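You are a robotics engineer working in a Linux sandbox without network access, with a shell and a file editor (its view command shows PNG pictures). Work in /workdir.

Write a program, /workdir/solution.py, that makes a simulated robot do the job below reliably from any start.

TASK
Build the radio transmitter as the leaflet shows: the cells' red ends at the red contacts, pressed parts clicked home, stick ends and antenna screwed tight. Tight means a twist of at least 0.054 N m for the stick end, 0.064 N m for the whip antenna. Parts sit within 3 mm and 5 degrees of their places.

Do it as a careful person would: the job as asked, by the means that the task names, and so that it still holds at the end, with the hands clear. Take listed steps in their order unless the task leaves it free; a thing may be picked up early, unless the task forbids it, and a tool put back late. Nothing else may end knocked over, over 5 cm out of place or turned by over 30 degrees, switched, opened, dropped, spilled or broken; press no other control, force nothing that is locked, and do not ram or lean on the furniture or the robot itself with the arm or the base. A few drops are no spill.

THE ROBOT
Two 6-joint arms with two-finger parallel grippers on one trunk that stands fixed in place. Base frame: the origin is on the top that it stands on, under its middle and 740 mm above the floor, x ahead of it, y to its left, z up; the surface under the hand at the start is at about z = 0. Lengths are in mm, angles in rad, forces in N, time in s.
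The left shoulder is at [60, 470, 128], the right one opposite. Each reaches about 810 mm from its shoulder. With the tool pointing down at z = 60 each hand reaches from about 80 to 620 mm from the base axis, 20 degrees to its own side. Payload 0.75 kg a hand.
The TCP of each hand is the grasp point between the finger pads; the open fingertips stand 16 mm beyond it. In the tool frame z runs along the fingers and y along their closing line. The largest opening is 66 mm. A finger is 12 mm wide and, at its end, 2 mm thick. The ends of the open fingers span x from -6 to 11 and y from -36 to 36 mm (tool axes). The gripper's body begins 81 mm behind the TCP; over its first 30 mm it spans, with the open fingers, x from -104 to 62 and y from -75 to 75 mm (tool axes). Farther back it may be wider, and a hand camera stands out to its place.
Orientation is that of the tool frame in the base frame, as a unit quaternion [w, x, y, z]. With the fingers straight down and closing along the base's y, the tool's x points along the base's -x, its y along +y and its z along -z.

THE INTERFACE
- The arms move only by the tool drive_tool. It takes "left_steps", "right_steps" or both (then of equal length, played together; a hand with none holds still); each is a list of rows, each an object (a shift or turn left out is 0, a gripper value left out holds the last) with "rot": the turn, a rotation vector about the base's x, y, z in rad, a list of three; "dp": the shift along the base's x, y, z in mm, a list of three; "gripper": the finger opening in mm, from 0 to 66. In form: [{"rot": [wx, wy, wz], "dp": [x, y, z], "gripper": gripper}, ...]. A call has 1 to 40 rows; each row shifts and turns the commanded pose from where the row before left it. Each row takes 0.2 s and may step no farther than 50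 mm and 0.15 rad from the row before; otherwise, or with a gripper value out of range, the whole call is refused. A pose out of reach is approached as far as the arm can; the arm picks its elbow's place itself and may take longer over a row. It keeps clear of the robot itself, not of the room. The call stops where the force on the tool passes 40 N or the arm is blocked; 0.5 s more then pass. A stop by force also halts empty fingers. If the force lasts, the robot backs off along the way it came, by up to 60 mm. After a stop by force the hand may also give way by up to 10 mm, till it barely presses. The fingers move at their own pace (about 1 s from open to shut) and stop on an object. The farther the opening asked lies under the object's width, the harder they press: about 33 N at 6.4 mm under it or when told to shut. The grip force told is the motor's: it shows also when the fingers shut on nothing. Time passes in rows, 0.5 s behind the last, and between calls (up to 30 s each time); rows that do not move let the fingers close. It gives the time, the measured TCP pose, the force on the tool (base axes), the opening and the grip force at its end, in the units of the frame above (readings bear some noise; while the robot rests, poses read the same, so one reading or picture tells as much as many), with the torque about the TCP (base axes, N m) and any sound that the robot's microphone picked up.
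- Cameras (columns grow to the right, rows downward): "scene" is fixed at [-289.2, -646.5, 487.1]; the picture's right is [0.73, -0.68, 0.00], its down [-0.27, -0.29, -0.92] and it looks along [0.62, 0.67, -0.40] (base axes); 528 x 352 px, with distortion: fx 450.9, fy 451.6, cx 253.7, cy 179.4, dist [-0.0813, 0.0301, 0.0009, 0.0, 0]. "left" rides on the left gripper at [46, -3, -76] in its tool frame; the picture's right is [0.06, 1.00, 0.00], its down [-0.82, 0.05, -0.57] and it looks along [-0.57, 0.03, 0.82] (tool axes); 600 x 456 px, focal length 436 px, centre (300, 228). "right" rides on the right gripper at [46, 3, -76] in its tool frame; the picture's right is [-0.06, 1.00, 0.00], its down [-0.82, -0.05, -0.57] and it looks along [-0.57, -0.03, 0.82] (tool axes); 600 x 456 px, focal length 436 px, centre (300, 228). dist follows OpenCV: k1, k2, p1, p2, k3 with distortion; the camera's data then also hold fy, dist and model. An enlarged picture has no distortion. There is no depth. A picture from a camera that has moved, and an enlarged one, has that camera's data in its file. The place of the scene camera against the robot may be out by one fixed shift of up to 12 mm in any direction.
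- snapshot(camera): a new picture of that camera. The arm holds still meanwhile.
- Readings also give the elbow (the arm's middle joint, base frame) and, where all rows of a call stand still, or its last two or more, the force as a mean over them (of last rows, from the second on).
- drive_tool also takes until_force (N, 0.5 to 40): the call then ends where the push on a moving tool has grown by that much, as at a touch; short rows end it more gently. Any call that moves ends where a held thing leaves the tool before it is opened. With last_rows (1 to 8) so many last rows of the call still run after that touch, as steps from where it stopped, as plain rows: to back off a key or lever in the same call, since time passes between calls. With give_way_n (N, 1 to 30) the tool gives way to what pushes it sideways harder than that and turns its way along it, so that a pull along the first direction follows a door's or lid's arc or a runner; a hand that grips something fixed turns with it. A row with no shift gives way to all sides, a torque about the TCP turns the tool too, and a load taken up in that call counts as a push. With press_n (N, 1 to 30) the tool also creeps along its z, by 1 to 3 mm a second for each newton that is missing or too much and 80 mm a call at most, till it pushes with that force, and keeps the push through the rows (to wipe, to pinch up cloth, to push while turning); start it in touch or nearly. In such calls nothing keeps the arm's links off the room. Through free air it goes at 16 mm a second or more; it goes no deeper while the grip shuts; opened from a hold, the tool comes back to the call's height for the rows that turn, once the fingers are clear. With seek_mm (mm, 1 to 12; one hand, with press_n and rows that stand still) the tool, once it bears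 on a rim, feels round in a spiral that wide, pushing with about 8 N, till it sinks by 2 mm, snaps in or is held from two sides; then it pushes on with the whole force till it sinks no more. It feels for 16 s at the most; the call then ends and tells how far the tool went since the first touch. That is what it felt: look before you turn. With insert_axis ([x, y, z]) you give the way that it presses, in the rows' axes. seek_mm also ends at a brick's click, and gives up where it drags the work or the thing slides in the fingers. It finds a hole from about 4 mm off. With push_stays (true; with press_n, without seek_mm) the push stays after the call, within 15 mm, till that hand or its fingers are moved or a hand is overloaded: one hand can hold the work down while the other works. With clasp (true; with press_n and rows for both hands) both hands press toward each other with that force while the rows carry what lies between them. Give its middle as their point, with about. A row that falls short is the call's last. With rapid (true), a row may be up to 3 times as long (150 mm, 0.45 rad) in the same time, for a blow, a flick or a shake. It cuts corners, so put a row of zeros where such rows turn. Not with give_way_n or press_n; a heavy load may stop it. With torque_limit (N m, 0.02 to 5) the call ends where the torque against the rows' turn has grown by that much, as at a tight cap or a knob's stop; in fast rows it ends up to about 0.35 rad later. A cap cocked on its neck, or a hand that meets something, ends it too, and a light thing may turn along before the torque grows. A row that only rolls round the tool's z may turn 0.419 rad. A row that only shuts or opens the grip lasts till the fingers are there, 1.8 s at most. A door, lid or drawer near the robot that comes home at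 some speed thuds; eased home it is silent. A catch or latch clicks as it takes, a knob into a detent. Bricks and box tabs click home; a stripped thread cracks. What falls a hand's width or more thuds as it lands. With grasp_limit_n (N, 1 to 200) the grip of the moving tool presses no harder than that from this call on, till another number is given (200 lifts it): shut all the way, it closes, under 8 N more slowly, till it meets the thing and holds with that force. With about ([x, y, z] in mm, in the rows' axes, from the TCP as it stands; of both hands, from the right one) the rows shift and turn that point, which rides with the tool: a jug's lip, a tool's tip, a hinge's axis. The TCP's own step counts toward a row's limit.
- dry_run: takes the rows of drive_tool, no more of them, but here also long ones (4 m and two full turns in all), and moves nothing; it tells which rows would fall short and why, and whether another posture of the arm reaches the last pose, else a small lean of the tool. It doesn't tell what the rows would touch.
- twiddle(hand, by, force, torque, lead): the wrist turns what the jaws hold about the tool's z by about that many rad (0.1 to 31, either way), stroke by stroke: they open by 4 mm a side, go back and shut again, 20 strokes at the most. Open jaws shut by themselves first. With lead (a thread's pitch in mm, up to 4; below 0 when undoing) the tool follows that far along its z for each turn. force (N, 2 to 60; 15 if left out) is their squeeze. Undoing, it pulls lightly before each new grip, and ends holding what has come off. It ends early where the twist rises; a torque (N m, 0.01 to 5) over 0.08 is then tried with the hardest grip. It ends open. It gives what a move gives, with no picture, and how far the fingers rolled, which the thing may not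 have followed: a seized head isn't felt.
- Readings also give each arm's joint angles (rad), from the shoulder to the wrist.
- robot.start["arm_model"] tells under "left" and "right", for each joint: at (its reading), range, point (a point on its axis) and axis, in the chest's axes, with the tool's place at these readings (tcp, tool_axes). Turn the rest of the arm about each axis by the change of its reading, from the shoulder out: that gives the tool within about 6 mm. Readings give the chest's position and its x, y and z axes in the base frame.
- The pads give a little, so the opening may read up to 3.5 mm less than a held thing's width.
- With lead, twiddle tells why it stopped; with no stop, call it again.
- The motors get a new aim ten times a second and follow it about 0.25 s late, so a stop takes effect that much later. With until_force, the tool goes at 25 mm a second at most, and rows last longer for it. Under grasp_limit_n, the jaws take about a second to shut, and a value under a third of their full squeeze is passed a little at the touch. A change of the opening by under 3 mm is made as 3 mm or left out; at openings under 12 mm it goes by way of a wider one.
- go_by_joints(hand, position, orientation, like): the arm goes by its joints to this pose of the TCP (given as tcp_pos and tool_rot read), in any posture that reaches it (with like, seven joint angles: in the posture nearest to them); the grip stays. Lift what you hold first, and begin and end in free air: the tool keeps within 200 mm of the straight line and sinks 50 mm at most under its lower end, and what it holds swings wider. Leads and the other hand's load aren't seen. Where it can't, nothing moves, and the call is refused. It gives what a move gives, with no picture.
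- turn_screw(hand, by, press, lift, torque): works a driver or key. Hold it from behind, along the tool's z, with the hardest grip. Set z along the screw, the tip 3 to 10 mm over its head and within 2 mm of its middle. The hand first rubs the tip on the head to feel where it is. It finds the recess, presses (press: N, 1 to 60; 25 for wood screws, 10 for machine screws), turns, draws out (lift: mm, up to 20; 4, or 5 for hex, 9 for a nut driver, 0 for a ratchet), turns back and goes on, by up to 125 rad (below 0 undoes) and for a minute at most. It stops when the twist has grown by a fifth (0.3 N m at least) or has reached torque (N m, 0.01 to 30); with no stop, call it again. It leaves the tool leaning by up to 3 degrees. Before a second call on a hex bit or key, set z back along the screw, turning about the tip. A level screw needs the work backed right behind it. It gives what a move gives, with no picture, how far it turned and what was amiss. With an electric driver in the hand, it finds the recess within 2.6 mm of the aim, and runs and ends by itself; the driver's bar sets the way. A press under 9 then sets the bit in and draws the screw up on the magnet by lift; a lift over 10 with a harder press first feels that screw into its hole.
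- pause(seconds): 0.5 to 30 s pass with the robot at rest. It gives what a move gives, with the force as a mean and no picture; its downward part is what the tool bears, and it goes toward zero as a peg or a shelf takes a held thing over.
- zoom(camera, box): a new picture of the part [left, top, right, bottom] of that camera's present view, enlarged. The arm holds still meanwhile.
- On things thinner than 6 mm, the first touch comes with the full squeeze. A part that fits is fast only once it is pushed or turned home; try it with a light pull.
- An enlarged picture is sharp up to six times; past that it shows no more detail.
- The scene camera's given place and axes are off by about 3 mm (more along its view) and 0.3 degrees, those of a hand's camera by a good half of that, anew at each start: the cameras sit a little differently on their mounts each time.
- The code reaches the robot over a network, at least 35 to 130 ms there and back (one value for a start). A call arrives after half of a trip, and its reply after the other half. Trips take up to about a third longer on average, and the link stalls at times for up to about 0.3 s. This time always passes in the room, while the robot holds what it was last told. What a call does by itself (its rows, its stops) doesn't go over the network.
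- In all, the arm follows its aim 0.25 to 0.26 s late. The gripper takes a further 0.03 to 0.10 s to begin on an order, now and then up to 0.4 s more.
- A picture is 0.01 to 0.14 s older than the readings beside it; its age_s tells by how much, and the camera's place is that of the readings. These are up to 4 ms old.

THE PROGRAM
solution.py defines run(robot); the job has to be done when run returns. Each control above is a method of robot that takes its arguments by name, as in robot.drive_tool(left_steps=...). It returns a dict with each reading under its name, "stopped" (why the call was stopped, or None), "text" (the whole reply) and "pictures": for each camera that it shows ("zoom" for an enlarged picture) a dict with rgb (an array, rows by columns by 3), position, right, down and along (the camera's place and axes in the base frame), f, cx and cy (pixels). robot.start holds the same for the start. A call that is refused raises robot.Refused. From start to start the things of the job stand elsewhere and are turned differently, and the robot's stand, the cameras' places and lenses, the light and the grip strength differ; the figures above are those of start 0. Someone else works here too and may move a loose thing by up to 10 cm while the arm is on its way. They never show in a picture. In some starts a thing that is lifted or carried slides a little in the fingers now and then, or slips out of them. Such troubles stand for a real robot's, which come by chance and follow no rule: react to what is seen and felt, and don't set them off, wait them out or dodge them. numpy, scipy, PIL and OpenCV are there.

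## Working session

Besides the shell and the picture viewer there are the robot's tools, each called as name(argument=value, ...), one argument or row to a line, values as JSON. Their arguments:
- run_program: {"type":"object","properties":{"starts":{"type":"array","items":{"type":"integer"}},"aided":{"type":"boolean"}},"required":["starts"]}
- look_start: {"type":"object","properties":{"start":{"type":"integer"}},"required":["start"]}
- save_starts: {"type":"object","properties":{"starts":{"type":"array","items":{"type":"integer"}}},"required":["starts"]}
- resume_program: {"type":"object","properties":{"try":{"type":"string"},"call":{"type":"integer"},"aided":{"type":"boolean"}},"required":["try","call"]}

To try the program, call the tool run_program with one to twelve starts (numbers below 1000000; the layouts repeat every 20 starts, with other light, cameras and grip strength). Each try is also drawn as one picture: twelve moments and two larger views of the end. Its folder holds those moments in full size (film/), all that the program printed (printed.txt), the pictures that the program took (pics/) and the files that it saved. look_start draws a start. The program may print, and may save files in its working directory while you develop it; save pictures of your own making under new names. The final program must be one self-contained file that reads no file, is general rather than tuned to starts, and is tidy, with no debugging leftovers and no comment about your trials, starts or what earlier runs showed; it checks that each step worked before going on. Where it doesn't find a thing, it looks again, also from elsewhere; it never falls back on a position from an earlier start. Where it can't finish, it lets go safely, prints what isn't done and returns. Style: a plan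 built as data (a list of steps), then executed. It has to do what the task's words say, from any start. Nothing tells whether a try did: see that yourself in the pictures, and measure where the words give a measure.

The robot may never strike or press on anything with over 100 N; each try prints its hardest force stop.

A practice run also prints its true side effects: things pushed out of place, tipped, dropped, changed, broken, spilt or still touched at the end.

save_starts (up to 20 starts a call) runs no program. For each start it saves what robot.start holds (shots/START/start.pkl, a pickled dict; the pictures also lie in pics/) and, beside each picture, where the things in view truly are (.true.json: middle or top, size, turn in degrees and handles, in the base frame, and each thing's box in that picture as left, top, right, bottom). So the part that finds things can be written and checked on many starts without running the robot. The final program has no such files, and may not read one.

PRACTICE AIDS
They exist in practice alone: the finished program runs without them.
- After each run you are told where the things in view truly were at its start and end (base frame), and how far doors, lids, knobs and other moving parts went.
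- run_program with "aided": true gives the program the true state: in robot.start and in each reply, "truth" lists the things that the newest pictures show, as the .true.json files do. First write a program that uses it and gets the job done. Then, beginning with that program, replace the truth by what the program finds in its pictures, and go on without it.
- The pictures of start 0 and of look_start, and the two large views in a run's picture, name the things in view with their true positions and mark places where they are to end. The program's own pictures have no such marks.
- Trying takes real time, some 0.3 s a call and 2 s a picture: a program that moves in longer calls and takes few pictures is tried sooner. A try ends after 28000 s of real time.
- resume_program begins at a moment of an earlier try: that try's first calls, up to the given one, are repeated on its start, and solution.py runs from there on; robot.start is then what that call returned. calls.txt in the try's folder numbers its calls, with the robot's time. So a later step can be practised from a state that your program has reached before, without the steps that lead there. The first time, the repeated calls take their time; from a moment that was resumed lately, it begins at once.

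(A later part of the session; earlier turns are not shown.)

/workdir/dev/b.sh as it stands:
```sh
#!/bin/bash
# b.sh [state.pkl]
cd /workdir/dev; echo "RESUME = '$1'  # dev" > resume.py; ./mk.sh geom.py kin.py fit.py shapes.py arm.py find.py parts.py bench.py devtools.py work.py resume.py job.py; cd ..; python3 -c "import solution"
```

```bash
cd /workdir; cat dev/find.py dev/parts.py
```

```text
from arm import *

# ---------------------------------------------------------------- finding things


class View:
    """A hand camera's picture, with the place it was taken from and what stands in its way."""

    def __init__(self, arm, points=None):
        self.picture = arm.picture(points)
        self.arm, self.read, self.blinds = arm, arm.read, arm.blinds()
        self.data = arm.last  # dev
        VIEWS.append(0)  # dev

    @property
    def eye(self):
        return forward(self.arm.side, self.read + self.arm.bias) @ self.arm.mount

    def ground(self, height, pitch):
        """A grid on the table under what the picture shows at that height."""
        eye = self.eye
        drop = eye[2, 3] - height
        return ground_grid(eye[:3, 3] + eye[:3, 2] * drop / -eye[2, 2], 300 * drop / self.picture.f, pitch, 3)

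    def colours(self, points, layer=None):
        """The colours at points in the room, and whether those are in sight."""
        seen = apply(inv(self.eye), points)
        pixels = self.picture.project(seen)
        clear = np.all((pixels > 1) & (pixels < self.picture.size - 1), axis=-1) & (seen[..., 2] > 20)
        rays = self.picture.rays(pixels[clear])
        free = np.ones(len(rays), bool)
        for solids, at in self.blinds:
            free &= first_hits(solids, at, rays)[0] < 0
        clear[clear] = free
        return self.picture.colours(pixels, layer), clear

    def fit(self, solids, guess, doubt, hold, spacing=7.0, blinds=()):
        """Fits a shape that the weights `hold` (room axes) tie to the guess."""
        back = inv(self.eye)
        found = fit_shape(solids, back @ guess, [self.picture], doubt, (back @ guess, in_axes(hold, back)),
                          self.blinds + [(others, back @ at) for others, at in blinds], spacing)
        found.place, found.hold = self.eye @ found.at, loosen(in_axes(found.weights, self.eye), 0.4, 0.2)
        return found

    def painted(self, solids, place):
        """Whether the picture has a shape's colours where the shape would be."""
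        at = inv(self.eye) @ place
        corners = self.picture.project(apply(at, np.vstack([s.points for s in solids])))
        pixels = np.dstack(np.meshgrid(*np.linspace(corners.min(0), corners.max(0), 40).T)).reshape(-1, 2)
        hits = first_hits(solids, at, self.picture.rays(pixels))[0]
        paints = np.array([s.paint.split()[0] for s in solids])[hits[hits >= 0]]
        colours = self.picture.colours(pixels[None, hits >= 0])[0]
        hues = {hue: tone(hue, colours) for hue in HUES}
        shares = [np.mean(hues[paint][paints == paint] > 0.3) if paint in HUES
                  else np.mean(np.max(list(hues.values()), axis=0)[paints == paint] < 0.6)
                  for paint in set(paints) if np.mean(paints == paint) > 0.1]
        note("   painted", np.array(shares))  # dev
        return min(shares) > 0.3


def ground_grid(centre, half, pitch, z):
    x, y = np.meshgrid(*(c + pitch * np.arange(-int(half / pitch), int(half / pitch) + 1) for c in centre[:2]))
    return np.dstack([x, y, np.full_like(x, z)])


def stencil(solids, rest):
    """A resting shape seen from above, a pixel to the mm: each paint's mask and height, and the shape's surround."""
    corners = apply(rest, np.vstack([s.points for s in solids]))
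    grid = ground_grid((0, 0), np.linalg.norm(corners[:, :2], axis=1).max() + 8, 1.0, 0.0)
    rays = grid.reshape(-1, 3) - 5000 * Z
    hits, depths = first_hits(solids, pose(-5000 * Z) @ rest, rays / np.linalg.norm(rays, axis=1, keepdims=True))
    paints = np.array([s.paint.split()[0] for s in solids] + ["none"])[hits].reshape(grid.shape[:2])
    window = cv2.dilate(np.uint8(paints != "none"), cv2.getStructuringElement(cv2.MORPH_ELLIPSE, (13, 13))) > 0
    masks = {p: paints == p for p in np.unique(paints) if p not in ("none", "blind", "grey")}
    masks = {p: m for p, m in masks.items() if m.sum() > 0.025 * window.sum()}
    return masks, {p: 5000 - float(np.median(depths[m.ravel()])) for p, m in masks.items()}, window


def spots(views, solids, rest, period, count=4):
    """Where a shape lying as `rest` may be in the views: (score, pose), the best first.

    period: the turn after which the shape looks the same, 0 if it is round.
    """
    masks, heights, window = stencil(solids, rest)
    pitch = 3.0 if len(window) > 150 else 1.5
    middle, size = (len(window) - 1) / 2, int(len(window) / pitch) // 2 * 2 + 1
    yaws = np.arange(0, period - 0.01, math.radians(10 if len(window) > 55 else 22.5)) if period else [0.0]
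    shares = {p: m.sum() ** 0.5 / sum(other.sum() ** 0.5 for other in masks.values()) for p, m in masks.items()}
    stamps = {}
    for paint, mask in masks.items():
        rim = blur(mask, 1.0) - blur(mask, 2 * pitch)
        stamps[paint] = blur(mask / mask.sum() - (window & ~mask) / (window & ~mask).sum(), 1.0), rim / np.abs(rim).sum()
    kernels = []
    for yaw in yaws:
        turn = pitch * rot(-Z * yaw)[:2, :2]
        warp = np.c_[turn, middle - turn @ [size // 2, size // 2]]
        kernels.append({p: [cv2.warpAffine(s, warp, (size, size), flags=cv2.WARP_INVERSE_MAP | cv2.INTER_LINEAR) * pitch ** 2
                            for s in pair] for p, pair in stamps.items()})
    found = []
    for view in views:
        eye = view.eye
        grid = view.ground(min(heights.values()), pitch)
        clear = view.colours(grid + min(heights.values()) * Z)[1]
        if clear.sum() < 100:
            continue
        scores = np.zeros((len(yaws),) + clear.shape)
        for paint, height in heights.items():
            layer = np.float32(tone(paint, view.picture.rgb))
            tones = view.picture.colours(view.picture.project(apply(inv(eye), grid + height * Z)), layer)
            tones = np.float32(np.where(clear, tones, np.median(tones[clear])))
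            rims = np.tanh((tones - blur(tones, 2.0)) / 0.04) * clear
            for score, kernel in zip(scores, kernels):
                area, rim = kernel[paint]
                score += shares[paint] * (np.tanh(cv2.filter2D(tones, -1, area) / 0.3) + cv2.filter2D(rims, -1, rim)) / 2
        found += peaks(scores * clear, grid, yaws, rest)
    return best_apart(found, count)


def peaks(scores, grid, yaws, rest):
    best = scores.max(0)
    return [(float(best[row, column]), flat(*grid[row, column], yaws[scores[:, row, column].argmax()]) @ rest)
            for row, column in np.argwhere((best >= cv2.dilate(best, np.ones((11, 11)))) & (best > 0.08))]


def best_apart(found, count):
    kept = []
    for spot in sorted(found, key=lambda s: -s[0]):
        if len(kept) < count and all(norm(spot[1][:2, 3] - other[1][:2, 3]) > 12 for other in kept):
            kept.append(spot)
    return kept


def edge_run(light, pitch):
    """The run of the edges in a grid of brightness: complex, at twice their normal's angle, near 1 where they are plain."""
    slope = np.gradient(light, axis=1) + 1j * np.gradient(light, axis=0)
    return slope ** 2 / (np.abs(slope) ** 2 + (0.022 * pitch + 3 * np.median(np.abs(slope))) ** 2)


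def holed(view, face, radius):
    """Whether a round hole in a plain face shows near the pose `face`, whose z stands out of that face."""
    light = np.log(view.colours(apply(face, ground_grid((0, 0), 15, 0.2, 0.0)), view.picture.raw)[0].mean(-1) + 12)
    run, points = edge_run(blur(light, 1.0), 0.2), ground_grid((0, 0), 6, 0.2, 0.0)[..., :2] @ (1, 1j)
    rim, plain = np.exp(-8 * (np.abs(points) - radius) ** 2), np.float32(np.abs(np.abs(points) - radius - 1.6) < 0.6)
    stamp = rim / rim.sum() * np.exp(2j * np.angle(points))
    score = cv2.filter2D(run.real, -1, stamp.real) + cv2.filter2D(run.imag, -1, stamp.imag) \
        - cv2.filter2D(np.abs(run), -1, plain / plain.sum())
    note("   holed", float(score[30:-30, 30:-30].max()))  # dev
    return float(score[30:-30, 30:-30].max()) > 0.23


def fluted(view, place):
    """How plainly the side of an upright stick end shows its stripes."""
    angles, heights = np.meshgrid(heading((inv(place) @ view.eye)[:3, 3]) + np.linspace(-0.9, 0.9, 110), np.linspace(3, 16, 40))
    side = np.dstack([6 * np.cos(angles), 6 * np.sin(angles), heights])
    light = view.colours(apply(place, side), view.picture.raw)[0].mean(-1)
    ripple = light - cv2.GaussianBlur(light, (15, 1), 2.5)
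    upper, lower = ripple[:20].mean(0), ripple[20:].mean(0)
    alike = np.convolve(upper * lower, np.ones(16), "valid") / (np.convolve(upper ** 2 + lower ** 2, np.ones(16), "valid") / 2 + 0.5)
    return float(alike.mean())


def knurled_spots(views, lying, level, count):
    """Where a stick end may be. Steel has no colour, so it goes by the run of the edges: stripes, or a ring."""
    points = ground_grid((0, 0), 18, 1.0, 0.0)[..., :2] @ (1, 1j)
    yaws, stamps = np.arange(24 if lying else 1) * math.pi / 24, []
    for yaw in yaws:
        along, across = np.abs((points / np.exp(1j * yaw)).real), np.abs((points / np.exp(1j * yaw)).imag)
        if lying:
            zones = (-0.6, (along < 9) & (across < 5.5)), (0.4, np.exp(-(along - 10) ** 2) * (across < 5)), \
                (0.3, (along > 12) & (across < 6))
        else:
            zones = (1.1, np.exp(-2 * (np.abs(points) - 5.6) ** 2)),
        turn = np.exp(2j * (yaw if lying else np.angle(points)))
        stamps.append(turn * sum(weight * zone / zone.sum() for weight, zone in zones))
    found, height = [], level + (6 if lying else 20)
    for view in views:
        light = blur(np.log(view.picture.raw.mean(-1) + 12), 0.3 + 0.25 * view.picture.f / view.eye[2, 3])
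        fine = view.ground(height, 0.5)
        light = view.picture.colours(view.picture.project(apply(inv(view.eye), fine + height * Z)), light)
        run, clear = edge_run(light, 0.5), view.colours(fine[::2, ::2] + height * Z)[1]
        run = [blur(part, 0.8)[::2, ::2] * clear for part in (run.real, run.imag)]
        scores = np.array([cv2.filter2D(run[0], -1, s.real) + cv2.filter2D(run[1], -1, s.imag) for s in stamps])
        found += peaks(scores * clear, fine[::2, ::2], yaws, pose(level * Z))
    return best_apart(found, count)


def stripes(view, place):
    """Puts the place of a lying stick end right by its stripes, keeping its height. Gives it, and how striped it is."""
    grid = ground_grid((0, 0), 16, 0.1, 6.0)
    for stage in range(4):
        light = view.picture.colours(view.picture.project(apply(inv(view.eye) @ place, grid)), view.picture.raw).mean(-1)
        if stage % 2 == 0:
            slope = np.gradient(blur(light[100:-100, 100:-100], 1.5))
            place = place @ flat(0, 0, 0, np.angle(((slope[0] - 1j * slope[1]) ** 2).sum()) / 2)
            continue
        ripple = light - cv2.GaussianBlur(light, (1, 9), 1)
        profile = ripple[:, 100:-100].mean(1)
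        row = np.convolve(np.minimum(np.abs(profile), 2.5), np.ones(127), "valid").argmax()
        ripple, profile = ripple[row:row + 127], profile[row:row + 127]
        likeness = np.clip(profile @ ripple / (profile @ profile + 1e-6), 0, 0.6) / 0.6
        column = np.convolve(likeness, np.ones(191), "valid").argmax()
        place = place @ flat(*grid[row + 63, column + 95, :2])
        grid[..., 2] += np.sqrt(np.maximum(36 - grid[..., 1] ** 2, 0))
    inside = np.abs(np.arange(len(likeness)) - column - 95) <= 95
    covered = np.convolve(np.abs(profile) > 0.4, np.ones(7), "same") > 0
    in_sight = view.colours(apply(place, grid[120:201:20, 60:261:20]))[1]
    return place, float((likeness[inside].mean() - likeness[~inside].mean()) * covered.mean() * in_sight.mean()) ** 2
from find import *

# ---------------------------------------------------------------- the kit's parts


def pinch(point, turn):
    """The tool's pose that has the point between the fingertips."""
    return pose(point - turn @ (3, 0, 16), turn)


def laid(solids, axle, foot):
    """A round shape on its side, its open end toward x."""
    return [solid.moved(pose((foot, 0, axle), rot(-Y * math.pi / 2))) for solid in solids]


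class Kind:
    """A sort of part.

    side: the arm on whose side it is laid out. period: the turn after which it is the same again (0: round).
    grips: (the point between the fingertips, the width there, the azimuths that the hand may have).
    entry: how far above its place it meets its seat. rest: how it lies on a flat top.
    axle: the height of the axis that it rolls on; foot: how far along that axis its open end is. beyond: how far
    its middle should lie beyond the fingers, seen from the hand's camera, for the best view of it and of its seat.
    """

    proof, likeness = 0.55, 1.0  # the share of its outline that proves it; the score it has among spots

    def __init__(self, name, solids, side, period, grips, entry, leans=(0, 0.25, -0.25), rest=np.eye(4), axle=0.0,
                 foot=0.0, beyond=0.0):
        self.name, self.solids, self.side, self.period, self.grips = name, solids, side, period, grips
        self.entry, self.leans, self.rest, self.axle, self.foot, self.beyond = entry, leans, rest, axle, foot, beyond
        self.points = cloud(solids)
        low, high = self.points.min(0), self.points.max(0)
        self.corners = np.array([(x, y, z) for x in (low[0], high[0]) for y in (low[1], high[1]) for z in (low[2], high[2])])
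        self.radius, self.height = float(np.linalg.norm(self.points[:, :2], axis=1).max()), high[2]

    def spots(self, views, count, level=0.0):
        return spots(views, self.solids, raised(self.rest, level), self.period, count)

    def fit(self, view, guess, doubt, hold):
        found = view.fit(self.solids, guess, doubt, hold)
        found.place = self.level(found.place)
        return found

    def grasps(self):
        """The TCP's poses in the part's frame, each with the width that the fingers meet."""
        for point, width, azimuths in self.grips:
            for turn in (grip_turn(azimuth, lean) for azimuth in azimuths for lean in self.leans):
                yield pinch(point, turn), width

    def box(self, place, border):
        """Points that frame the part at a place, with a border round it."""
        return np.vstack([apply(place, self.corners) + (x, y, 0) for x in (-border, border) for y in (-border, border)])

    def level(self, place):
        """The same place for a part that rolls on its axle, with its z as upright as can be."""
        if not self.axle:
            return place
        x = place[:3, 0]
        y = unit(np.cross(Z, x))
        return pose(apply(place, self.axle * Z) - self.axle * np.cross(x, y), np.c_[x, y, np.cross(x, y)])

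    def turns(self):
        return [flat(0, 0, 0, yaw) for yaw in np.arange(0, 6.28, self.period or math.pi / 8)]


class Knurled(Kind):
    """A stick end, upright or lying; it is found by its edges and stripes."""

    @property
    def proof(self):
        return 0.5 if self.axle else 0.3

    @property
    def likeness(self):
        return 0.5 if self.axle else 0.8

    def spots(self, views, count, level=0.0):
        return knurled_spots(views, bool(self.axle), level, count)

    def fit(self, view, guess, doubt, hold):
        if not self.axle:
            return super().fit(view, guess, doubt, hold)
        place, striped = stripes(view, guess)
        outlined = view.fit(self.solids, place, 1, spread((1, 1, 3), (0.5, 0.5, 2))).share
        found = Fit(inv(view.eye) @ place, math.sqrt(striped * outlined), 100, hold)
        found.place, found.hold = place, hold
        return found


class Part:
    """A part that has been found: its place in the room, and its pose in the hand while it is held."""

    def __init__(self, kind, place, hold):
        self.kind, self.solids, self.corners = kind, kind.solids, kind.corners
        self.place, self.hold, self.around = place, hold, np.zeros((0, 3))
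        self.in_hand = self.width = self.seat = None
        self.pinched = None  # the point of it that the fingertips shut on
        self.turned, self.stops, self.tight = 0.0, 0, False  # how its screwing has gone


ALONG, ACROSS, ROUND = (0, math.pi), (math.pi / 2, -math.pi / 2), np.arange(16) * math.pi / 8
CASE_FLOOR, CASE_SHELL = case_floor(), case_shell()
WALL_GRIPS = [((0, -64.5, 19), 3, ALONG), ((-28, 64.5, 19), 3, ALONG), ((28, 64.5, 19), 3, ALONG)]
BUTTON = (0, 20, 46)
BOSS_GRIPS = [((0, 3, 36), 24, ACROSS)]
CELL = Kind("cell", CELL, "right", 2 * math.pi, [((x, 0, 4), 17.7, ALONG) for x in range(-27, 28, 3)], 16,
            axle=9, beyond=6)
MODULE = Kind("radio module", MODULE, "left", math.pi, [((0, y, 7.5), 26.1, ACROSS) for y in (-9, 0, 9)]
              + [((x, 0, 9.5), 34.1, ALONG) for x in (-6, 0, 6)], 5)
RED, BLUE = (Kind(paint + " gimbal", gimbal_shape(paint), "right", math.pi / 2, [((0, 0, 11), 45.8, ALONG + ACROSS)], 8)
             for paint in ("red", "blue"))
PLATE = Kind("face plate", plate_shape(), "left", 2 * math.pi, [((0, 3, 6), 24, ACROSS)], 8, rest=pose(8 * Z))
SCREEN = Kind("screen", SCREEN, "left", math.pi, [((x, 0, 5.5), 29.8, ALONG) for x in range(-21, 22, 7)]
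              + [((0, 0, 5.5), 58, ACROSS)], 4)
KNOB = Kind("trim knob", KNOB, "right", 0, [((0, 0, 4), 17, ROUND)], 9)
STICK = Knurled("stick end", STICK, "right", 0, [((0, 0, 7), 12, ROUND)], 9, (0,))
ANTENNA = Kind("whip antenna", ANTENNA, "right", 0, [((0, 0, 3.5), 15.3, ROUND)], 8, (0,))
BORES = {STICK.name: 2.2, KNOB.name: 2.9}
UPTURNED = {kind: Kind(kind.name, [kind.solids[0].moved(pose(Z * kind.height, rot(X * math.pi)))], "right", 0, kind.grips, 0)
            for kind in (STICK, KNOB)}
LYING = {
    STICK: Knurled(STICK.name, laid([lathe([(5.95, 0.5), (5.95, 19.5)], "steel", sides=40)], 6, 10), "right", math.pi,
                   [((x, 0, 3), 12, ALONG) for x in (-5, 0, 5)] + [((0, y, 3), 20, ACROSS) for y in (-4.5, -2.5, 0, 2.5, 4.5)],
                   0, axle=6, foot=10),
    KNOB: Kind(KNOB.name, laid([lathe([(8.5, 0.3), (8.5, 14.7)], "yellow", sides=48)], 8.5, 7.5), "right", math.pi,
               [((0, 0, 4), 17, ALONG)] + [((0, y, 4), 15, ACROSS) for y in (-4, 0, 4)], 0, axle=8.5, foot=7.5),
    ANTENNA: Kind(ANTENNA.name, laid(ANTENNA.solids, 7.65, 25), "right", 2 * math.pi,
                  [((x, 0, 3.5), 11, ALONG) for x in (0, -10, -20)], 0, axle=7.65, foot=25),
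}
```

resume_program(
  try="044_start66",
  call=647,
)

```text
start 66: the program ran to its end; ended at 1028 s after 234 calls; force stops 0; side effects: none; picture: runs/045_start66/film.png
truly, at the start (base frame, mm): transmitter case middle [342.0, 9.0, 22.0], turned -104.0 degrees; red gimbal middle [362.0, -173.0, 28.0], turned -88.0 degrees; blue gimbal middle [315.0, -329.0, 28.0], turned -89.0 degrees; face plate middle [357.0, 365.0, 20.0], turned -96.0 degrees; screen middle [240.0, 323.0, 12.0], turned -90.0 degrees; radio module middle [282.0, 197.0, 14.0], turned -23.0 degrees; stick end middle [319.0, -163.0, 11.0], turned -95.0 degrees; trim knob middle [162.0, -359.0, 8.0], turned -98.0 degrees; round cell middle [191.0, -191.0, 18.0], turned -169.0 degrees; stick end middle [335.0, -253.0, 11.0], turned 151.0 degrees; trim knob middle [394.0, -372.0, 8.0], turned -37.0 degrees; round cell middle [238.0, -332.0, 14.0], turned 30.0 degrees; whip antenna middle [366.0, -319.0, 40.0], turned -88.0 degrees; gimbal tray middle [294.0, -241.0, 8.0], turned -88.0 degrees; transmitter leaflet middle [566.0, 62.0, 133.0], turned -88.0 degrees; face plate tray middle [318.0, 277.0, 7.0], turned -90.0 degrees
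truly, at the end (base frame, mm): transmitter case middle [252.0, -22.0, 22.0], turned -180.0 degrees; red gimbal middle [303.0, -42.0, 28.0], turned 91.0 degrees; blue gimbal middle [203.0, -42.0, 28.0], turned 90.0 degrees; face plate middle [252.0, -22.0, 36.0], turned -180.0 degrees; screen middle [252.0, 14.0, 39.0], turned 0.0 degrees; stick end middle [303.0, -42.0, 52.0], turned 137.0 degrees; trim knob middle [179.0, -77.0, 43.0], turned -111.0 degrees; stick end middle [203.0, -42.0, 52.0], turned 158.0 degrees; trim knob middle [327.0, -75.0, 43.0], turned -33.0 degrees; whip antenna middle [253.0, -76.0, 71.0], turned -169.0 degrees; face plate tray middle [316.0, 278.0, 7.0], turned -90.0 degrees; gimbal tray middle [290.0, -244.0, 8.0], turned -90.0 degrees
the transmitter is built
```

```bash
cd /workdir; cat dev/S.sh dev/T.sh dev/devtools.py; ls runs | tail -15; grep -h "STATE 1[23]" runs/044_start{61,62,78}/log.txt
```

```text
#!/bin/bash
# short summary of a run's log
for d in $(for n in "$@"; do ls -d /workdir/runs/$n*; done); do echo "## $d"; python3 - $d <<'P'
import re,sys
out=[]
for l in open(sys.argv[1]+'/log.txt'):
    l=re.sub(r'\s+',' ',l.replace('array','')).replace('[ ','[').replace(' ]',']').strip()
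    w=l.split()
    if not w: continue
    if l.startswith('====='): out.append('\n'+l[6:].replace('real ','r').replace('cpu ','c').replace('sim ','s')+':')
    elif w[0]=='TROUBLE': out.append('!!'+l[8:]+'!!')
    elif w[0]=='inspect':
        m=re.search(r'\] (-?[\d.]+) (\d+) \[([^]]*)\] \[([^]]*)\]$',l)
        out.append('I(%s @%s)'%(m[1],','.join(str(round(float(x))) for x in m[3].split())) if m else 'I(none)')
    elif w[0]=='choose': out.append('C(%s/%s)'%(w[1],w[-1]))
    elif w[0]=='hover': m=re.match(r'hover \[([^]]*)\] (\S+)',l); out.append('H(%s|%s)'%(m[1],m[2]))
    elif l.startswith('in hand'):
        v=[float(x) for x in re.search(r'\[([^]]*)\]',l)[1].split()]; big=max(map(abs,v[:3]))>2.2 or max(map(abs,v[3:]))>3
        out.append('h'+w[2]+(str(v) if big else ''))
    elif w[0]=='sight':
        m=re.findall(r'\[([^]]*)\]',l); s=max(map(float,m[0].split())); v=[float(x) for x in m[1].split()]
        if s<0.55 or max(map(abs,v[:2]))>2.5: out.append('s%.2f%s'%(s,v[:2]))
    elif w[0]=='pressed': out.append('P'+w[1]+('*' if 'snap' in l else ''))
    elif w[0]=='set' and w[1]!='down': v=[float(x) for x in re.search(r'\[([^]]*)\]',l)[1].split()]; out.append('set%s(%.1f,%.0f°)'%(w[1],sum(x*x for x in v[:3])**.5,sum(x*x for x in v[3:5])**.5))
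    elif w[0]=='tight?': out.append('T(%s %s)'%(w[1],w[3]))
    elif w[0] in('align','ends','lean','spot','side','holed') or l.startswith(('case ease','case goal','travel short')): out.append('{'+l[:70]+'}')
    elif w[0]=='SAID' and 'snap' not in l and 'as much as was asked' not in l: out.append('<'+l[5:110]+'>')
print(' '.join(out))
P
done
#!/bin/bash
python3 - "$@" <<'P'
import re,sys,glob
for n in sys.argv[1:]:
  for d in sorted(glob.glob('/workdir/runs/%s*'%n)):
    try: L=open(d+'/log.txt').read().splitlines()
    except: continue
    out=None
    for l in L+['=====']:
        w=l.replace('[',' ').replace(']',' ').split()
        if l.startswith('====='):
            if out and len(out)>1: print(d[-11:],' '.join(out))
            out=[l[6:11]] ; z0=None
        elif w and w[0]=='regrip': out.append('|'); z0=None
        elif w and w[0]=='twist':
            t,m,z=float(w[1]),float(w[2]),float(w[5])
            if z0 is None: z0=z
            if t>16.4: out.append('%.1f:%.1f%s'%(t,z-z0,'S' if 'STOP' in l else ''))
        elif w and w[0]=='TROUBLE' and out and len(out)>1: out.append('!'+' '.join(w[-4:]))
P
def save_overlay(view, solids, found, tag, n=[0]):  # dev
    if not LOG: return  # dev
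    pic = view.picture; im = view.data["rgb"].copy(); n[0] += 1  # dev
    P, N, a, b = outline(solids, found.at, pic, view.blinds, 5)  # dev
    if len(P):  # dev
        px = pic.project(apply(found.at, P)); sh, st = match(pic, px, N, a, b, 2.5)  # dev
        for p, s, t in zip(px, sh, st): cv2.circle(im, (int(p[0]), int(p[1])), 1, (0, 255, 255) if (t > 0.05 and abs(s) < 1.0 + pic.f / 1500) else (255, 0, 255), -1)  # dev
    cv2.imwrite("o%03d_%s.jpg" % (n[0], tag), im[..., ::-1]); note("      pic", n[0])  # dev
class Counted:  # dev
    t = 0  # dev
    def __init__(s, robot): s.r, s.n, s.start, s.Refused, s.last = robot, 0, robot.start, robot.Refused, robot.start  # dev
    def __getattr__(s, name):  # dev
        def call(**k):  # dev
            s.n += 1; s.last = getattr(s.r, name)(**k); s.t = s.last.get("time", s.t)  # dev
            for side in "left", "right":  # dev
                rows = k.get(side + "_steps")  # dev
                if rows: print(s.n, "line", LOG[0].tell(), side, len(rows), "dp", sum(np.array(r.get("dp", (0, 0, 0.))) for r in rows), "rot", sum(np.array(r.get("rot", (0, 0, 0.))) for r in rows) * 57.3, {a: b for a, b in k.items() if "steps" not in a and a != "about"}, "->", s.last[side + "_tcp_pos"], s.last[side + "_contact_force"], s.last[side + "_joint angles"], s.t, file=open("rows.txt", "a"))  # dev
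            return s.last  # dev
        return call  # dev
def dump_state(b, tag, **more):  # dev
    if not LOG: return  # dev
    import io  # dev
    names = {id(v): k for k, v in globals().items() if isinstance(v, Kind)}; names[id(b.left.robot)] = "ROBOT"; names.update({id(v): "LY " + names[id(k)] for k, v in LYING.items()}); names.update({id(v): 'UP' for v in UPTURNED.values()})  # dev
    class P(pickle.Pickler):  # dev
        def persistent_id(s, o): return names.get(id(o)) or ("class " + o.__name__ if isinstance(o, type) and o.__name__ in globals() and o.__module__ == Kind.__module__ else None)  # dev
        def reducer_override(s, o):  # dev
            if type(o).__module__ == Kind.__module__ and not callable(o): return object.__new__, (type(o),), {k: v for k, v in o.__dict__.items() if k not in ("reply", "last", "data")}  # dev
            return NotImplemented  # dev
    keep = [(v, v.picture) for v in b.left.views+b.right.views]  # dev
    for v in b.left.views+b.right.views: v.picture = dict(rgb=np.uint8(v.picture.raw), f=v.picture.f, cx=v.picture.middle[0], cy=v.picture.middle[1])  # dev
    with open("state_%s.pkl" % tag, "wb") as f: P(f).dump((b, more))  # dev
    for v, p in keep: v.picture = p  # dev
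    note("STATE", tag, "call", b.left.robot.n)  # dev
def load_state(robot, path):  # dev
    class U(pickle.Unpickler):  # dev
        def persistent_load(s, k): return robot if k == "ROBOT" else LYING[globals()[k[3:]]] if k.startswith("LY ") else globals()[k.split()[-1]]  # dev
    b, more = U(open(path, "rb")).load()  # dev
    for v in b.left.views+b.right.views: v.data = v.picture; v.picture = Picture(v.picture)  # dev
    for a in b.arms: a.reply = robot.start  # dev
    b.forget()  # dev
    return b, more  # dev
040_start65
040_start67
041_start60
043_start57
044_start61
044_start62
044_start63
044_start66
044_start68
044_start70
044_start77
044_start78
044_start79
044_start80
045_start66
STATE 12 call 534
STATE 13 call 673
STATE 12 call 463
STATE 13 call 599
STATE 12 call 499
STATE 13 call 652
```

```bash
cd /workdir; dev/S.sh 045; dev/T.sh 045; dev/b.sh /workdir/runs/044_start62/state_13.pkl
```

```text
## /workdir/runs/045_start66

second stick end r0 c0 s0 MB 220: I(0.89 @337,-254,3) {holed 0.01} {holed 0.59} {ends [-1, -2] [336.58 -254.46 4.89] 62.35} {lean grasp -10.0 -0.1} {spot 0.74 [276. -252. 0.]} H(7. 7.|0.83) I(0.82 @276,-253,3) {holed 0.83} {holed -0.03} {ends [2, 1] [275.75 -252.53 5.89] 89.74} {lean grasp 16.0 0.18} {spot 0.74 [278.26 -257.46 9.85]} H(7. 7.|0.85) I(0.95 @274,-250,4) {holed -0.03} {side 0.78 0.91 [274.27 -250.5 4.69] [0. 0.21 -1.15]} C(0.33/0.36) H(7. 7.|0.82) h0.84 h0.84 P0.47 set0.75(1.1,0°) <right stopped in row 5 (right hand): the torque grew by the amount asked; the commanded pose is now the m> <right stopped in row 3 (right hand): the torque grew by the amount asked; the commanded pose is now the m> set0.71(0.6,0°) 
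whip antenna r219 c7 s902.3 MB 301: I(1.0 @370,-319,1) C(0.42/0.35) H(7. 7.|0.84) h0.67 h0.9 P1.58 set0.87(0.7,1°) <right stopped in row 7 (right hand): the torque grew by the amount asked; the commanded pose is now the m> <right stopped in row 2 (right hand): the torque grew by the amount asked; the commanded pose is now the m> set0.87(1.0,0°) 
end r390 c13 s1028.4:
045_start66 secon | | | | 17.0:0.0 17.9:-0.2 18.4:-0.1S 18.6:0.0S
045_start66 whip  | | | | 17.0:0.0 17.9:-0.1 18.6:-0.5S 18.6:-0.6S
```

resume_program(
  try="044_start62",
  call=599,
)

```text
start 62: the program ran to its end; ended at 963 s after 235 calls; force stops 0; side effects: none; picture: runs/046_start62/film.png
truly, at the start (base frame, mm): transmitter case middle [202.0, -57.0, 22.0], turned -34.0 degrees; red gimbal middle [341.0, -201.0, 28.0], turned -78.0 degrees; blue gimbal middle [357.0, -280.0, 28.0], turned -78.0 degrees; face plate middle [304.0, 304.0, 18.0], turned 36.0 degrees; screen middle [183.0, 196.0, 12.0], turned 124.0 degrees; radio module middle [223.0, 120.0, 14.0], turned 164.0 degrees; stick end middle [328.0, -166.0, 11.0], turned -85.0 degrees; trim knob middle [430.0, -425.0, 8.0], turned 95.0 degrees; round cell middle [183.0, -214.0, 15.0], turned -132.0 degrees; stick end middle [245.0, -192.0, 11.0], turned -6.0 degrees; trim knob middle [256.0, -338.0, 13.0], turned 59.0 degrees; round cell middle [202.0, -356.0, 14.0], turned -68.0 degrees; whip antenna middle [371.0, -344.0, 40.0], turned -78.0 degrees; transmitter leaflet middle [557.0, -11.0, 133.0], turned -91.0 degrees; face plate tray middle [274.0, 212.0, 7.0], turned -76.0 degrees; gimbal tray middle [286.0, -280.0, 8.0], turned -78.0 degrees
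truly, at the end (base frame, mm): transmitter case middle [262.0, -24.0, 22.0], turned 180.0 degrees; red gimbal middle [312.0, -44.0, 28.0], turned -1.0 degrees; blue gimbal middle [212.0, -43.0, 28.0], turned 1.0 degrees; face plate middle [262.0, -24.0, 36.0], turned 180.0 degrees; screen middle [262.0, 12.0, 39.0], turned 180.0 degrees; stick end middle [212.0, -43.0, 52.0], turned 23.0 degrees; trim knob middle [336.0, -78.0, 43.0], turned 162.0 degrees; stick end middle [312.0, -44.0, 52.0], turned 157.0 degrees; trim knob middle [188.0, -77.0, 43.0], turned 104.0 degrees; whip antenna middle [262.0, -78.0, 71.0], turned -22.0 degrees; gimbal tray middle [282.0, -283.0, 8.0], turned -78.0 degrees; face plate tray middle [274.0, 212.0, 7.0], turned -76.0 degrees
the transmitter is built
```

```bash
cd /workdir; dev/S.sh 046; dev/T.sh 046; dev/S.sh 044_start80 044_start77 044_start79 044_start61 | cut -c1-1500
```

```text
## /workdir/runs/046_start62

second stick end r0 c0 s0 MB 220: I(0.85 @316,-166,3) {holed 0.05} {holed 0.49} {ends [-1, -2] [316.75 -165.77 6.65] 5.4} {lean grasp -2.02 -0.12} {spot 0.67 [366. -432. 0.]} H(7. 7.|0.76) I(0.8 @370,-432,3) {holed 0.87} {holed -0.02} {ends [2, 1] [369.1 -432.31 0.] 67.96} {lean grasp 16.0 0.18} {spot 0.76 [368.26 -426.54 9.85]} H(7. 7.|0.73) I(0.69 @365,-434,1) {holed -0.03} {side 0.7 0.85 [365.59 -434.02 1.02] [-0.08 -0.08 -112.6]} C(0.3/0.36) H(7. 7.|0.68) h0.72 h0.87 P0.35 set0.74(0.8,0°) <right stopped in row 6 (right hand): the torque grew by the amount asked; the commanded pose is now the m> <right stopped in row 3 (right hand): the torque grew by the amount asked; the commanded pose is now the m> set0.66(0.6,0°) 
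whip antenna r196 c6 s840.7 MB 298: I(1.0 @362,-343,1) C(0.43/0.35) H(7. 7.|0.73) h0.68 h0.91 P1.14 set0.86(0.7,1°) <right stopped in row 6 (right hand): the torque grew by the amount asked; the commanded pose is now the m> <right stopped in row 2 (right hand): the torque grew by the amount asked; the commanded pose is now the m> set0.86(0.9,0°) 
end r365 c11 s963.5:
046_start62 secon | | | | 17.0:0.0 17.9:-0.1 18.6:-0.1S 18.7:-0.1S
046_start62 whip  | | | | 17.0:0.0 17.9:-0.1 18.5:-0.1S 18.5:-0.1S
## /workdir/runs/044_start80

look round with the left hand r0 c0 s0 MB 120: 
look round with the right hand r31 c1 s29.6 MB 195: {align right [-5.64 -2. -0.] [-0.5 -0.19] 0.48 [0.01 0.08 -0.21 1.95 -2} 
set the case within reach r73 c4 s61.2 MB 243: {case ease -44.75 [277.87 35.98 -0.11] 85.03} {case goal [260. -20. 90.01] 17.46 21.0} H(7. 7.|0.52) {align left [0.08 0.74 -0.] [-0.03 0.02] 0.55 [-0.54 0.36 -0.23 3.9 0.5} {case ease 15.83 [260.25 -18.35 -0.38] 90.15} 
first cell r125 c6 s103.0 MB 294: I(0.98 @174,-309,-2) C(0.32/0.3) H(7. 7.|0.99) h0.63 h0.63 P-1.26* set0.62(2.0,0°) 
second cell r184 c9 s149.4 MB 294: I(0.99 @176,-175,-2) C(0.32/0.29) H(7. 7.|1.0) h0.81 h0.82 P0.58* set0.61(1.6,1°) 
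radio module r240 c12 s190.2 MB 294: I(0.72 @227,198,4) C(0.37/0.36) H(7. 4.69|0.99) h0.91 h0.97 P-0.65* set0.97(1.0,1°) 
red gimbal r303 c16 s237.4 MB 306: I(0.9 @402,-193,5) C(0.28/0.25) H(7. 7.|0.82) h0.64 h0.6 P8.26 h0.7 h0.6 P7.75 !!red gimbal the red gimbal doesn't enter its seat!! h0.64 h0.63 P-0.91 s0.46[-0.58, 1.21] !!red gimbal the case is not where it was!! set0.78(2.1,0°) 
blue gimbal r436 c23 s336.1 MB 314: I(0.91 @326,-324,5) C(0.33/0.35) H(7. 7.|0.82) h0.64 h0.58 P-0.18 set0.65(0.8,0°) 
face plate r489 c27 s386.8 MB 314: I(0.96 @304,308,14) C(0.45/0.34) H(7. 7.|0.87) h0.9 h0.91 P0.9* set0.81(0.9,0°) 
screen r551 c30 s441.3 MB 339: I(0.99 @182,318,5) C(0.36/0.34) H(7. 7.|0.9) h0.81 h0.81 P0.04* set0.88(0.9,1°) 
first trim knob r598 c32 s480.6 MB 339: I(0.84 @245,-257,5) C(0.32/0.36) H(7. 7.|0.71) h0.62 h0.66 P-0.29* set0.65(0.4,1°) 
second trim knob r645 c34 s520.6 MB 339: I(0.75 @441,-352,5) C(-0.54/-0.43) H(1.73 1.2|0.64) h0.73 h0.71 P-0.19* set0.77(0.5,1°) 
first stick end r697 c36 s562.4 MB 339: I(0.83 @346,-223,3) {ends [0.013, 0.112] [345.89 -223.19 5.72] 62.47} {lean grasp 16.0 -0.15} {spot 0.7 [384. -414. 0.]} H(7. 7.|0.9) I(0.89 @384,-414,3) {ends [0.005, 0.359] [383.13 -413.62 0.] 157.13} {lean grasp 16.0 0.19} {spot 0.76 [384. -426.09 9.85]} H(7. 7.|0.81) I(0.79 @384,-434,0) C(0.41/0.36) H(7. 7.|0.79) h0.83 h0.75 P1.27 set0.7(0.6,1°) <right stopped in row 8 (right hand): the torque grew by the amount asked; the commanded pose is now the m> <right stopped in row 3 (right hand): the torque grew by the amount asked; the commanded pose is now the m> set0.7(0.8,1°) 
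second stick end r909 c42 s741.9 MB 339: I(0.81 @332,-181,5) C(0.33/0.36) H(7. 7.|0.62) h0.8 h0.9 P0.82 set0.75(0.6,1°) <right stopped in row 7 (right hand): the torque grew by the amount asked; the commanded pose is now the m> <right stopped in row 3 (right hand): the torque grew by the amount asked; the commanded pose is now the m> set0.71(0.5,0°) 
whip antenna r1075 c47 s863.1 MB 339: I(0.98 @403,-341,1) C(0.27/0.33) H(7. 7.|0.74) h0.88 h0.87 P1.57 set0.85(0.9,1°) <right stopped in row 4 (right hand): the torque grew by the amount asked; the commanded pose is now the m> <right stopped in row 3 (right hand): the torque grew by the amount asked; the commanded pose is now the m> set0.86(1.0,0°) 
end r1245 c51 s992.1:
## /workdir/runs/044_start77

look round with the left hand r0 c0 s0 MB 121: 
look round with the right hand r34 c1 s29.2 MB 196: {align right [-25.27 -14.08 -0.03] [-2.76 -0.33] 2.98 [-0.01 0.01 -0.15} 
set the case within reach r77 c4 s60.9 MB 243: {case ease -18.6 [272.39 12.93 0.1] -170.31} {case goal [250. -20. 190.01] 20.62 30.0} H(7. 7.|0.72) {align right [-0.54 -4.7 0.01] [0.03 -0.1] 3.06 [-0.34 0.06 -0.22 -0.95} {case ease 19.44 [249.89 -23.59 0.05] -170.26} 
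first cell r132 c7 s106.4 MB 294: I(0.9 @204,-324,6) C(-0.24/0.22) {spot 0.94 [384. -432. 0.]} H(7. 5.34|0.94) I(1.0 @384,-431,-1) C(0.36/0.36) H(7. 7.|0.91) h0.77 h0.83 P0.57* set0.86(2.7,1°) 
second cell r215 c11 s171.0 MB 294: I(0.91 @247,-187,5) C(-0.39/0.29) {spot 0.86 [384. -432. 0.]} H(7. 7.|0.83) I(1.0 @382,-432,-1) C(0.27/0.33) H(7. 7.|0.99) h0.84 h0.78 P1.18* set0.84(2.9,1°) 
radio module r297 c14 s234.8 MB 294: I(0.78 @238,190,4) C(0.39/0.36) H(7. 6.15|0.99) h0.97 h0.87[0.68, 0.45, -2.58, -0.13, -0.71, -0.04] P1.2* set0.98(1.6,1°) 
red gimbal r357 c18 s280.0 MB 305: I(0.84 @373,-184,5) C(0.36/0.33) H(7. 7.|0.78) h0.77 h0.67 P-0.64 set0.8(1.0,1°) 
blue gimbal r422 c20 s329.7 MB 314: I(0.92 @306,-269,5) C(0.32/0.36) H(7. 7.|0.83) h0.67 h0.59 P-0.18 set0.67(1.1,1°) 
face plate r460 c23 s366.9 MB 314: I(0.97 @342,287,14) C(0.37/0.31) H(7. 7.|0.98) h0.79 h0.77 P0.19* set0.91(0.6,0°) 
screen r521 c27 s425.9 MB 338: I(0.93 @221,316,5) C(0.4/0.36) H(4. 4.|0.65) h0.87 h0.77 P0.47 !!screen the screen doesn't click home!! I(0.59 @245,17,36) C(0.38/0.33) H(4. 4.|0.59) h0.76[-2.72, 0.45, 2.23, 0.2, -6.98, 0.1] h0.71 P-1.0* set0.71(0.4,3°) 
first trim knob r642 c31 s525.4 MB 338: I(0.85 @266,-351,5) C(0.32/0.31) H(7. 7.|0.02) !!first trim knob the trim knob has moved!! I(0.74 @410,-295,5) C(-0.19/-0.2) H(1.2 1.2|0.84) h0.71 h0.72 P-0.78* set0.78(0.8,0°) 
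second trim knob r718 c35 s597.9 MB 338: I(0.85 @313,-271,4) C(0.32/0.36) H(7. 7.|0.8) h0.69 h0.69 P-0.88* set0.79(0.3,1°) 
first stick end r764 c37 s635.6 MB 338: I(0.86 @310,-128,3) {ends [0.047, 0.158] [309.64 -128.76 0.87] 0.1} {lean grasp -8.23 -0.07} {spot 0.67 [366. -270. 0.]} H(7. 7.|0.88) I(0.82 @366,-269,3) {ends [0.13, 0.245] [365.91 -268.67 3.18] 135.28} {lean grasp 16.0 0.19} {spot 0.7 [386.26 -426.54 9.85]} H(7. 7.|0.81) !!first stick end the fingers met something beside the stick end!! I(0.84 @365,-269,3) {ends [0.12, 0.322] [365.12 -268.66 4.3] 135.21} {lean grasp 5.24 0.19} {spot 0.73 [312. -282.09 9.85]} H(3.02 3.98|0.82) I(0.83 @312,-291,5) C(0.41/0.36) H(7. 7.|0.85) h0.69 h0.71 P0.03 set0.73(1.2,0°) <right stopped in row 4 (right hand): the torque grew by the amount asked; the commanded pose is now the m> <right stopped in row 3 (right hand): the torque grew by the amount asked; the commanded pose is now the m> set0.71(0.4,0°) 
second stick end r1037 c48 s852.1 MB 338: I(0.9 @302,-224,4) C(0.31/0.36) H(7. 7.|0.64) h0.68 h0.69 P1.89 set0.63(1.1,1°) <right stopped in row 5 (right hand): the torque grew by the amount asked; the commanded pose is now the m> <right stopped in row 3 (right hand): the torque grew by the amount asked; the commanded pose is now the m> set0.8(0.6,1°) 
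whip antenna r1195 c52 s970.8 MB 338: I(0.94 @369,-336,1) C(0.42/0.34) H(7. 7.|0.72) h0.9 h0.9 P1.83 set0.83(0.6,0°) <right stopped in row 7 (right hand): the torque grew by the amount asked; the commanded pose is now the m> <right stopped in row 2 (right hand): the torque grew by the amount asked; the commanded pose is now the m> set0.9(1.0,0°) 
end r1363 c57 s1095.3:
## /workdir/runs/044_start79

look round with the left hand r0 c0 s0 MB 121: 
look round with the right hand r27 c1 s20.9 MB 195: {align right [1.3 2.18 0.01] [0.26 -0.12] 0.04 [-0. -0. -0.22 -0.07 0.0} 
set the case within reach r54 c3 s42.3 MB 242: {case ease -46.18 [377.82 -8.81 0.18] 164.14} {case goal [255. -20. 180.01] 21.49 30.0} H(7. 7.|0.8) <right stopped in row 3 (right hand): the held thing left the tool; the commanded pose is now the measured> !!set the case within reach the case slipped out of the fingers!! {case ease -31.27 [371.33 -24.43 0.48] 165.04} {case goal [255. -20. 180.01] 21.49 30.0} H(7. 7.|0.81) {align left [-0.77 -0.8 -0.] [0.01 0.08] 0.32 [0.26 0.12 -0.24 -0.63 -0} {case ease 21.35 [254.46 -19.74 -0.09] -179.62} 
first cell r143 c8 s112.7 MB 294: I(0.89 @242,-194,6) C(-0.23/0.09) {spot 0.94 [168. -252. 0.]} H(1.35 7.|0.41) I(0.98 @167,-253,-1) C(0.39/0.36) H(7. 7.|0.85) h0.8 h0.72 P-0.29* set0.72(0.6,1°) 
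second cell r236 c13 s188.0 MB 294: I(0.99 @274,-425,-1) C(0.29/0.35) H(7. 7.|0.9) h0.72 h0.71 P1.48* set0.74(0.9,0°) 
radio module r296 c16 s230.4 MB 294: I(0.92 @257,193,4) C(0.36/0.36) H(7. 7.|0.97) h0.93 h0.94 P-0.8* set0.82(1.1,1°) 
red gimbal r360 c19 s279.9 MB 307: <left left hand out of reach, approached as far as the arm can: row 4 (row 4: the arm is stretched; short > I(0.88 @418,-196,5) C(0.21/0.19) H(7. 7.|0.83) h0.67 h0.63 P-0.4 set0.73(1.2,1°) 
blue gimbal r427 c21 s329.0 MB 314: I(0.89 @424,-276,5) C(0.17/0.2) H(7. 7.|0.83) h0.63 h0.61 P0.43 set0.65(1.0,0°) 
face plate r471 c24 s370.1 MB 314: I(0.97 @375,225,14) C(0.42/0.31) H(7. 7.|0.9) h0.91 h0.93 P0.7* set0.85(0.8,0°) 
screen r529 c28 s430.5 MB 340: I(0.99 @270,287,5) C(0.38/0.36) H(4. 4.|0.98) h0.86[0.46, -0.0, -1.22, -0.03, 3.29, -0.09] h0.86 P-0.01* set0.65(0.7,4°) 
first trim knob r582 c30 s474.8 MB 340: I(0.87 @469,-353,5) C(-0.54/-0.54) H(1.2 5.1|0.65) !!first trim knob the fingers met something beside the trim knob!! I(0.87 @465,-353,5) C(-0.01/-0.02) H(7. 3.22|0.79) h0.77 h0.78 P0.1* set0.74(0.6,0°) 
second trim knob r667 c34 s547.1 MB 340: I(0.9 @339,-302,5) C(0.31/0.35) H(7. 7.|0.79) h0.57 h0.61 P0.43* set0.79(0.1,0°) 
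first stick end r718 c37 s584.0 MB 340: I(0.87 @365,-195,3) !!first stick end the stick end has moved!! I(0.88 @365,-195,3) {ends [0.145] [364.84 -194.71 5.25] 169.03} {lean grasp 16.0 -0.39} {spot 0.72 [348. -306. 0.]} H(7. 7.|0.82) I(0.86 @347,-306,3) {ends [0.271] [347.01 -306.31 6.2] 90.3} {lean grasp 16.0 0.18} {spot 0.76 [345.74 -318.54 9.85]} H(7. 7.|0.82) I(0.83 @348,-325,3) C(0.41/0.36) H(7. 7.|0.69) h0.73 h0.86 P1.35 set0.74(0.6,0°) <right stopped in row 4 (right hand): the torque grew by the amount asked; the commanded pose is now the m> <right stopped in row 3 (right hand): the torque grew by the amount asked; the commanded pose is now the m> set0.78(0.9,0°) 
second stick end r968 c47 s787.9 MB 340: I(0.85 @343,-225,3) {ends [0.246, 0.011] [343.7 -225.15 5.83] 34.76} {lean grasp 2.04 -1.02} {spot 0.75 [348. -288. 0.]} H(7. 7.|0.77) I(0.76 @348,-288,3) {ends [0.234] [347.91 -288.35 5.27] -0.12} {lean grasp 16.0 0.18} {spot 0.75 [348. -282.09 9.85]} H(7. 7.|0.63) I(0.86 @347,-291,5) C(0.31/0.36) H(7. 7.|0.81) h0.8 h0.72 P1.83 set0.77(0.6,1°) <right stopped in row 7 (right hand): the torque grew by the amount asked; the commanded pose is now the m> <right stopped in row 3 (right hand): the torque grew by the amount asked; the commanded pose is now the m> set0.74(0.8,0°) 
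whip antenna r1188 c54 s966.6 MB 340: I(0.98 @429,-342,2) C(0.35/0.27) H(7. 7.|0.77) h0.92 h0.83 P2.63 set0.87(0.8,1°) <right stopped in row 4 (right hand): the torque grew by the amount asked; the commanded pose is now the m> <right stopped in row 3 (right hand): the torque grew by the amount asked; the commanded pose is now the m> set0.88(0.9,0°) 
end r1360 c58 s1097.8:
## /workdir/runs/044_start61

look round with the left hand r0 c0 s0 MB 121: 
look round with the right hand r31 c1 s31.0 MB 195: {align right [-20.06 -2.5 0.01] [-1.16 -1.23] 1.58 [0. -0.01 0.35 0.89 } 
set the case within reach r65 c4 s59.9 MB 243: {case ease 2.19 [237.91 -4.29 -0.16] -127.66} {case goal [260. -20. 180.01] 19.29 30.0} H(7. 7.|0.71) {align left [0.41 2.74 -0.01] [-0.06 0.01] 1.81 [-1.14 0.37 -0.14 1.59 } {case ease 14.96 [262.78 -16.48 -0.23] 179.83} 
first cell r117 c6 s104.1 MB 294: I(0.9 @188,-279,2) C(-0.32/0.08) {spot 0.94 [384. -450. 0.]} H(1.59 7.|0.66) I(0.99 @381,-450,-4) C(0.39/0.36) H(7. 7.|0.85) h0.67 h0.66 P-0.33* set0.64(0.4,0°) 
second cell r216 c10 s183.2 MB 294: I(0.81 @203,-355,5) C(0.16/0.28) H(7. 7.|0.56) h0.73[-1.44, -0.47, -1.49, 0.22, 5.35, 1.0] !!second cell the cell has slid too far in the fingers!! {spot 0.73 [384. -450. 0.]} I(0.99 @384,-452,-4) C(0.28/0.35) H(7. 7.|0.88) h0.7 h0.69 P-0.84* set0.68(0.3,1°) 
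radio module r346 c18 s280.3 MB 303: I(0.98 @211,190,4) C(0.39/0.36) H(7. 7.|0.96) h0.9 h0.96 P-0.62* set0.81(1.1,1°) 
red gimbal r417 c22 s332.5 MB 306: I(0.85 @363,-192,3) C(0.38/0.35) H(7. 7.|0.86) h0.84 h0.72 P-1.0 set0.8(1.2,1°) 
blue gimbal r478 c24 s381.8 MB 314: I(0.87 @359,-272,3) C(0.33/0.35) H(7. 7.|0.83) h0.62 h0.58 P-0.79 set0.69(0.7,3°) 
face plate r521 c28 s423.8 MB 314: I(0.97 @307,260,14) C(0.46/0.34) H(7. 7.|0.87) h0.95 h0.98 P0.32* set0.99(0.7,0°) 
screen r583 c31 s484.3 MB 339: I(0.98 @189,297,4) C(0.42/0.36) H(4. 4.|0.97) h0.85[0.25, 0.59, -0.77, 0.03, 3.39, 0.02] h0.85 P-0.66* set0.72(0.5,5°) 
first trim knob r635 c33 s528.5 MB 339: I(0.75 @427,-354,1) C(0.18/0.17) H(7. 7.|0.79) h0.79 h0.75 P-0.65* set0.7(0.5,0°) 
second trim knob r695 c36 s580.0 MB 339: I(0.92 @271,-314,2) C(0.31/0.36) H(7. 7.|0.76) h0.69 h0.67 P-0.15* set0.73(0.2,1°) 
first stick end r743 c37 s617.5 MB 339: I(0.41 @511,-215,3) I(0.91 @263,-206,3) {ends [0.03, 0.29] [263.17 -206.44 4.48] 164.09} {lean grasp 16.0 0.02} {spot 0.72 [294. -270. 0.]} H(7. 7.|0.83) I(0.95 @296,-269,3) {ends [0.315, 0.076] [295.21 -269.96 4.4] -22.82} {lean grasp 16.0 0.18} {spot 0.74 [296.26 -275.46 9.85]} H(7. 7.|0.99) I(0.89 @292,-268,1) C(0.43/0.36) H(7. 7.|0.8) h0.85 h0.85 P0.04 set0.74(0.6,0°) <right stopped in row 7 (right hand): the torque grew by the amount asked; the commanded pose is now the m> <right stopped in row 3 (right hand): the torque grew by the amount asked; the commanded pose is now the m> set0.76(0.5,0°) 
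second stick end r961 c44 s805.5 MB 339: I(0.5 @508,-215,3) I(0.33 @518,-160,3) I(0.12 @406,-305,3) I(0.12 @417,-194,3) I(0.55 @262,-39,32) I(0.6 @237,2,37) C(-0.51/-0.45) H(1.2 7.|0.23) !!second stick end the stick end has moved!! I(0.29 @509,-187,3) I(0.3 @511,-146,3) I(0.58 @262,-40,42) I(0.53 @209,-41,35) I(0.3 @271,-13,57) I(0.4 @256,-12,36) I(0.57 @300,-36,36) C(-0.8/-0.74) H(7. 1.2|0.31) !!second stick end the stick end has moved!! I(0.42 @514,-158,12) I(0.45 @486,-205,4) I(0.6 @262,-41,43) I(0.12 @293,15,36) I(0.48 @209,-41,36) I(0.55 @209,-39,36) I(0.51 @263,-38,35) I(0.42 @507,-178,3) I(0.75 @295,-176,4) C(0.31/0.36) H(7. 7.|0.62) h0.8 h0.86 P0.52 set0.78(1.1,0°) set0.73(0.6,0°) 
whip antenna r1280 c75 s1061.5 MB 339: I(0.89 @354,-340,1) C(0.43/0.36) H(7. 7.|0.92) h0.98 h0.88 P1.92 set0.96(0.7,1°) <right stopped in row 9 (right hand): the torque grew by the amount asked; the commanded pose is now the m> <right stopped in row 3 (right hand): the torque grew by the amount asked; the commanded pose is now the m> set0.95(0.8,0°) 
end r1443 c79 s1188.7:
```

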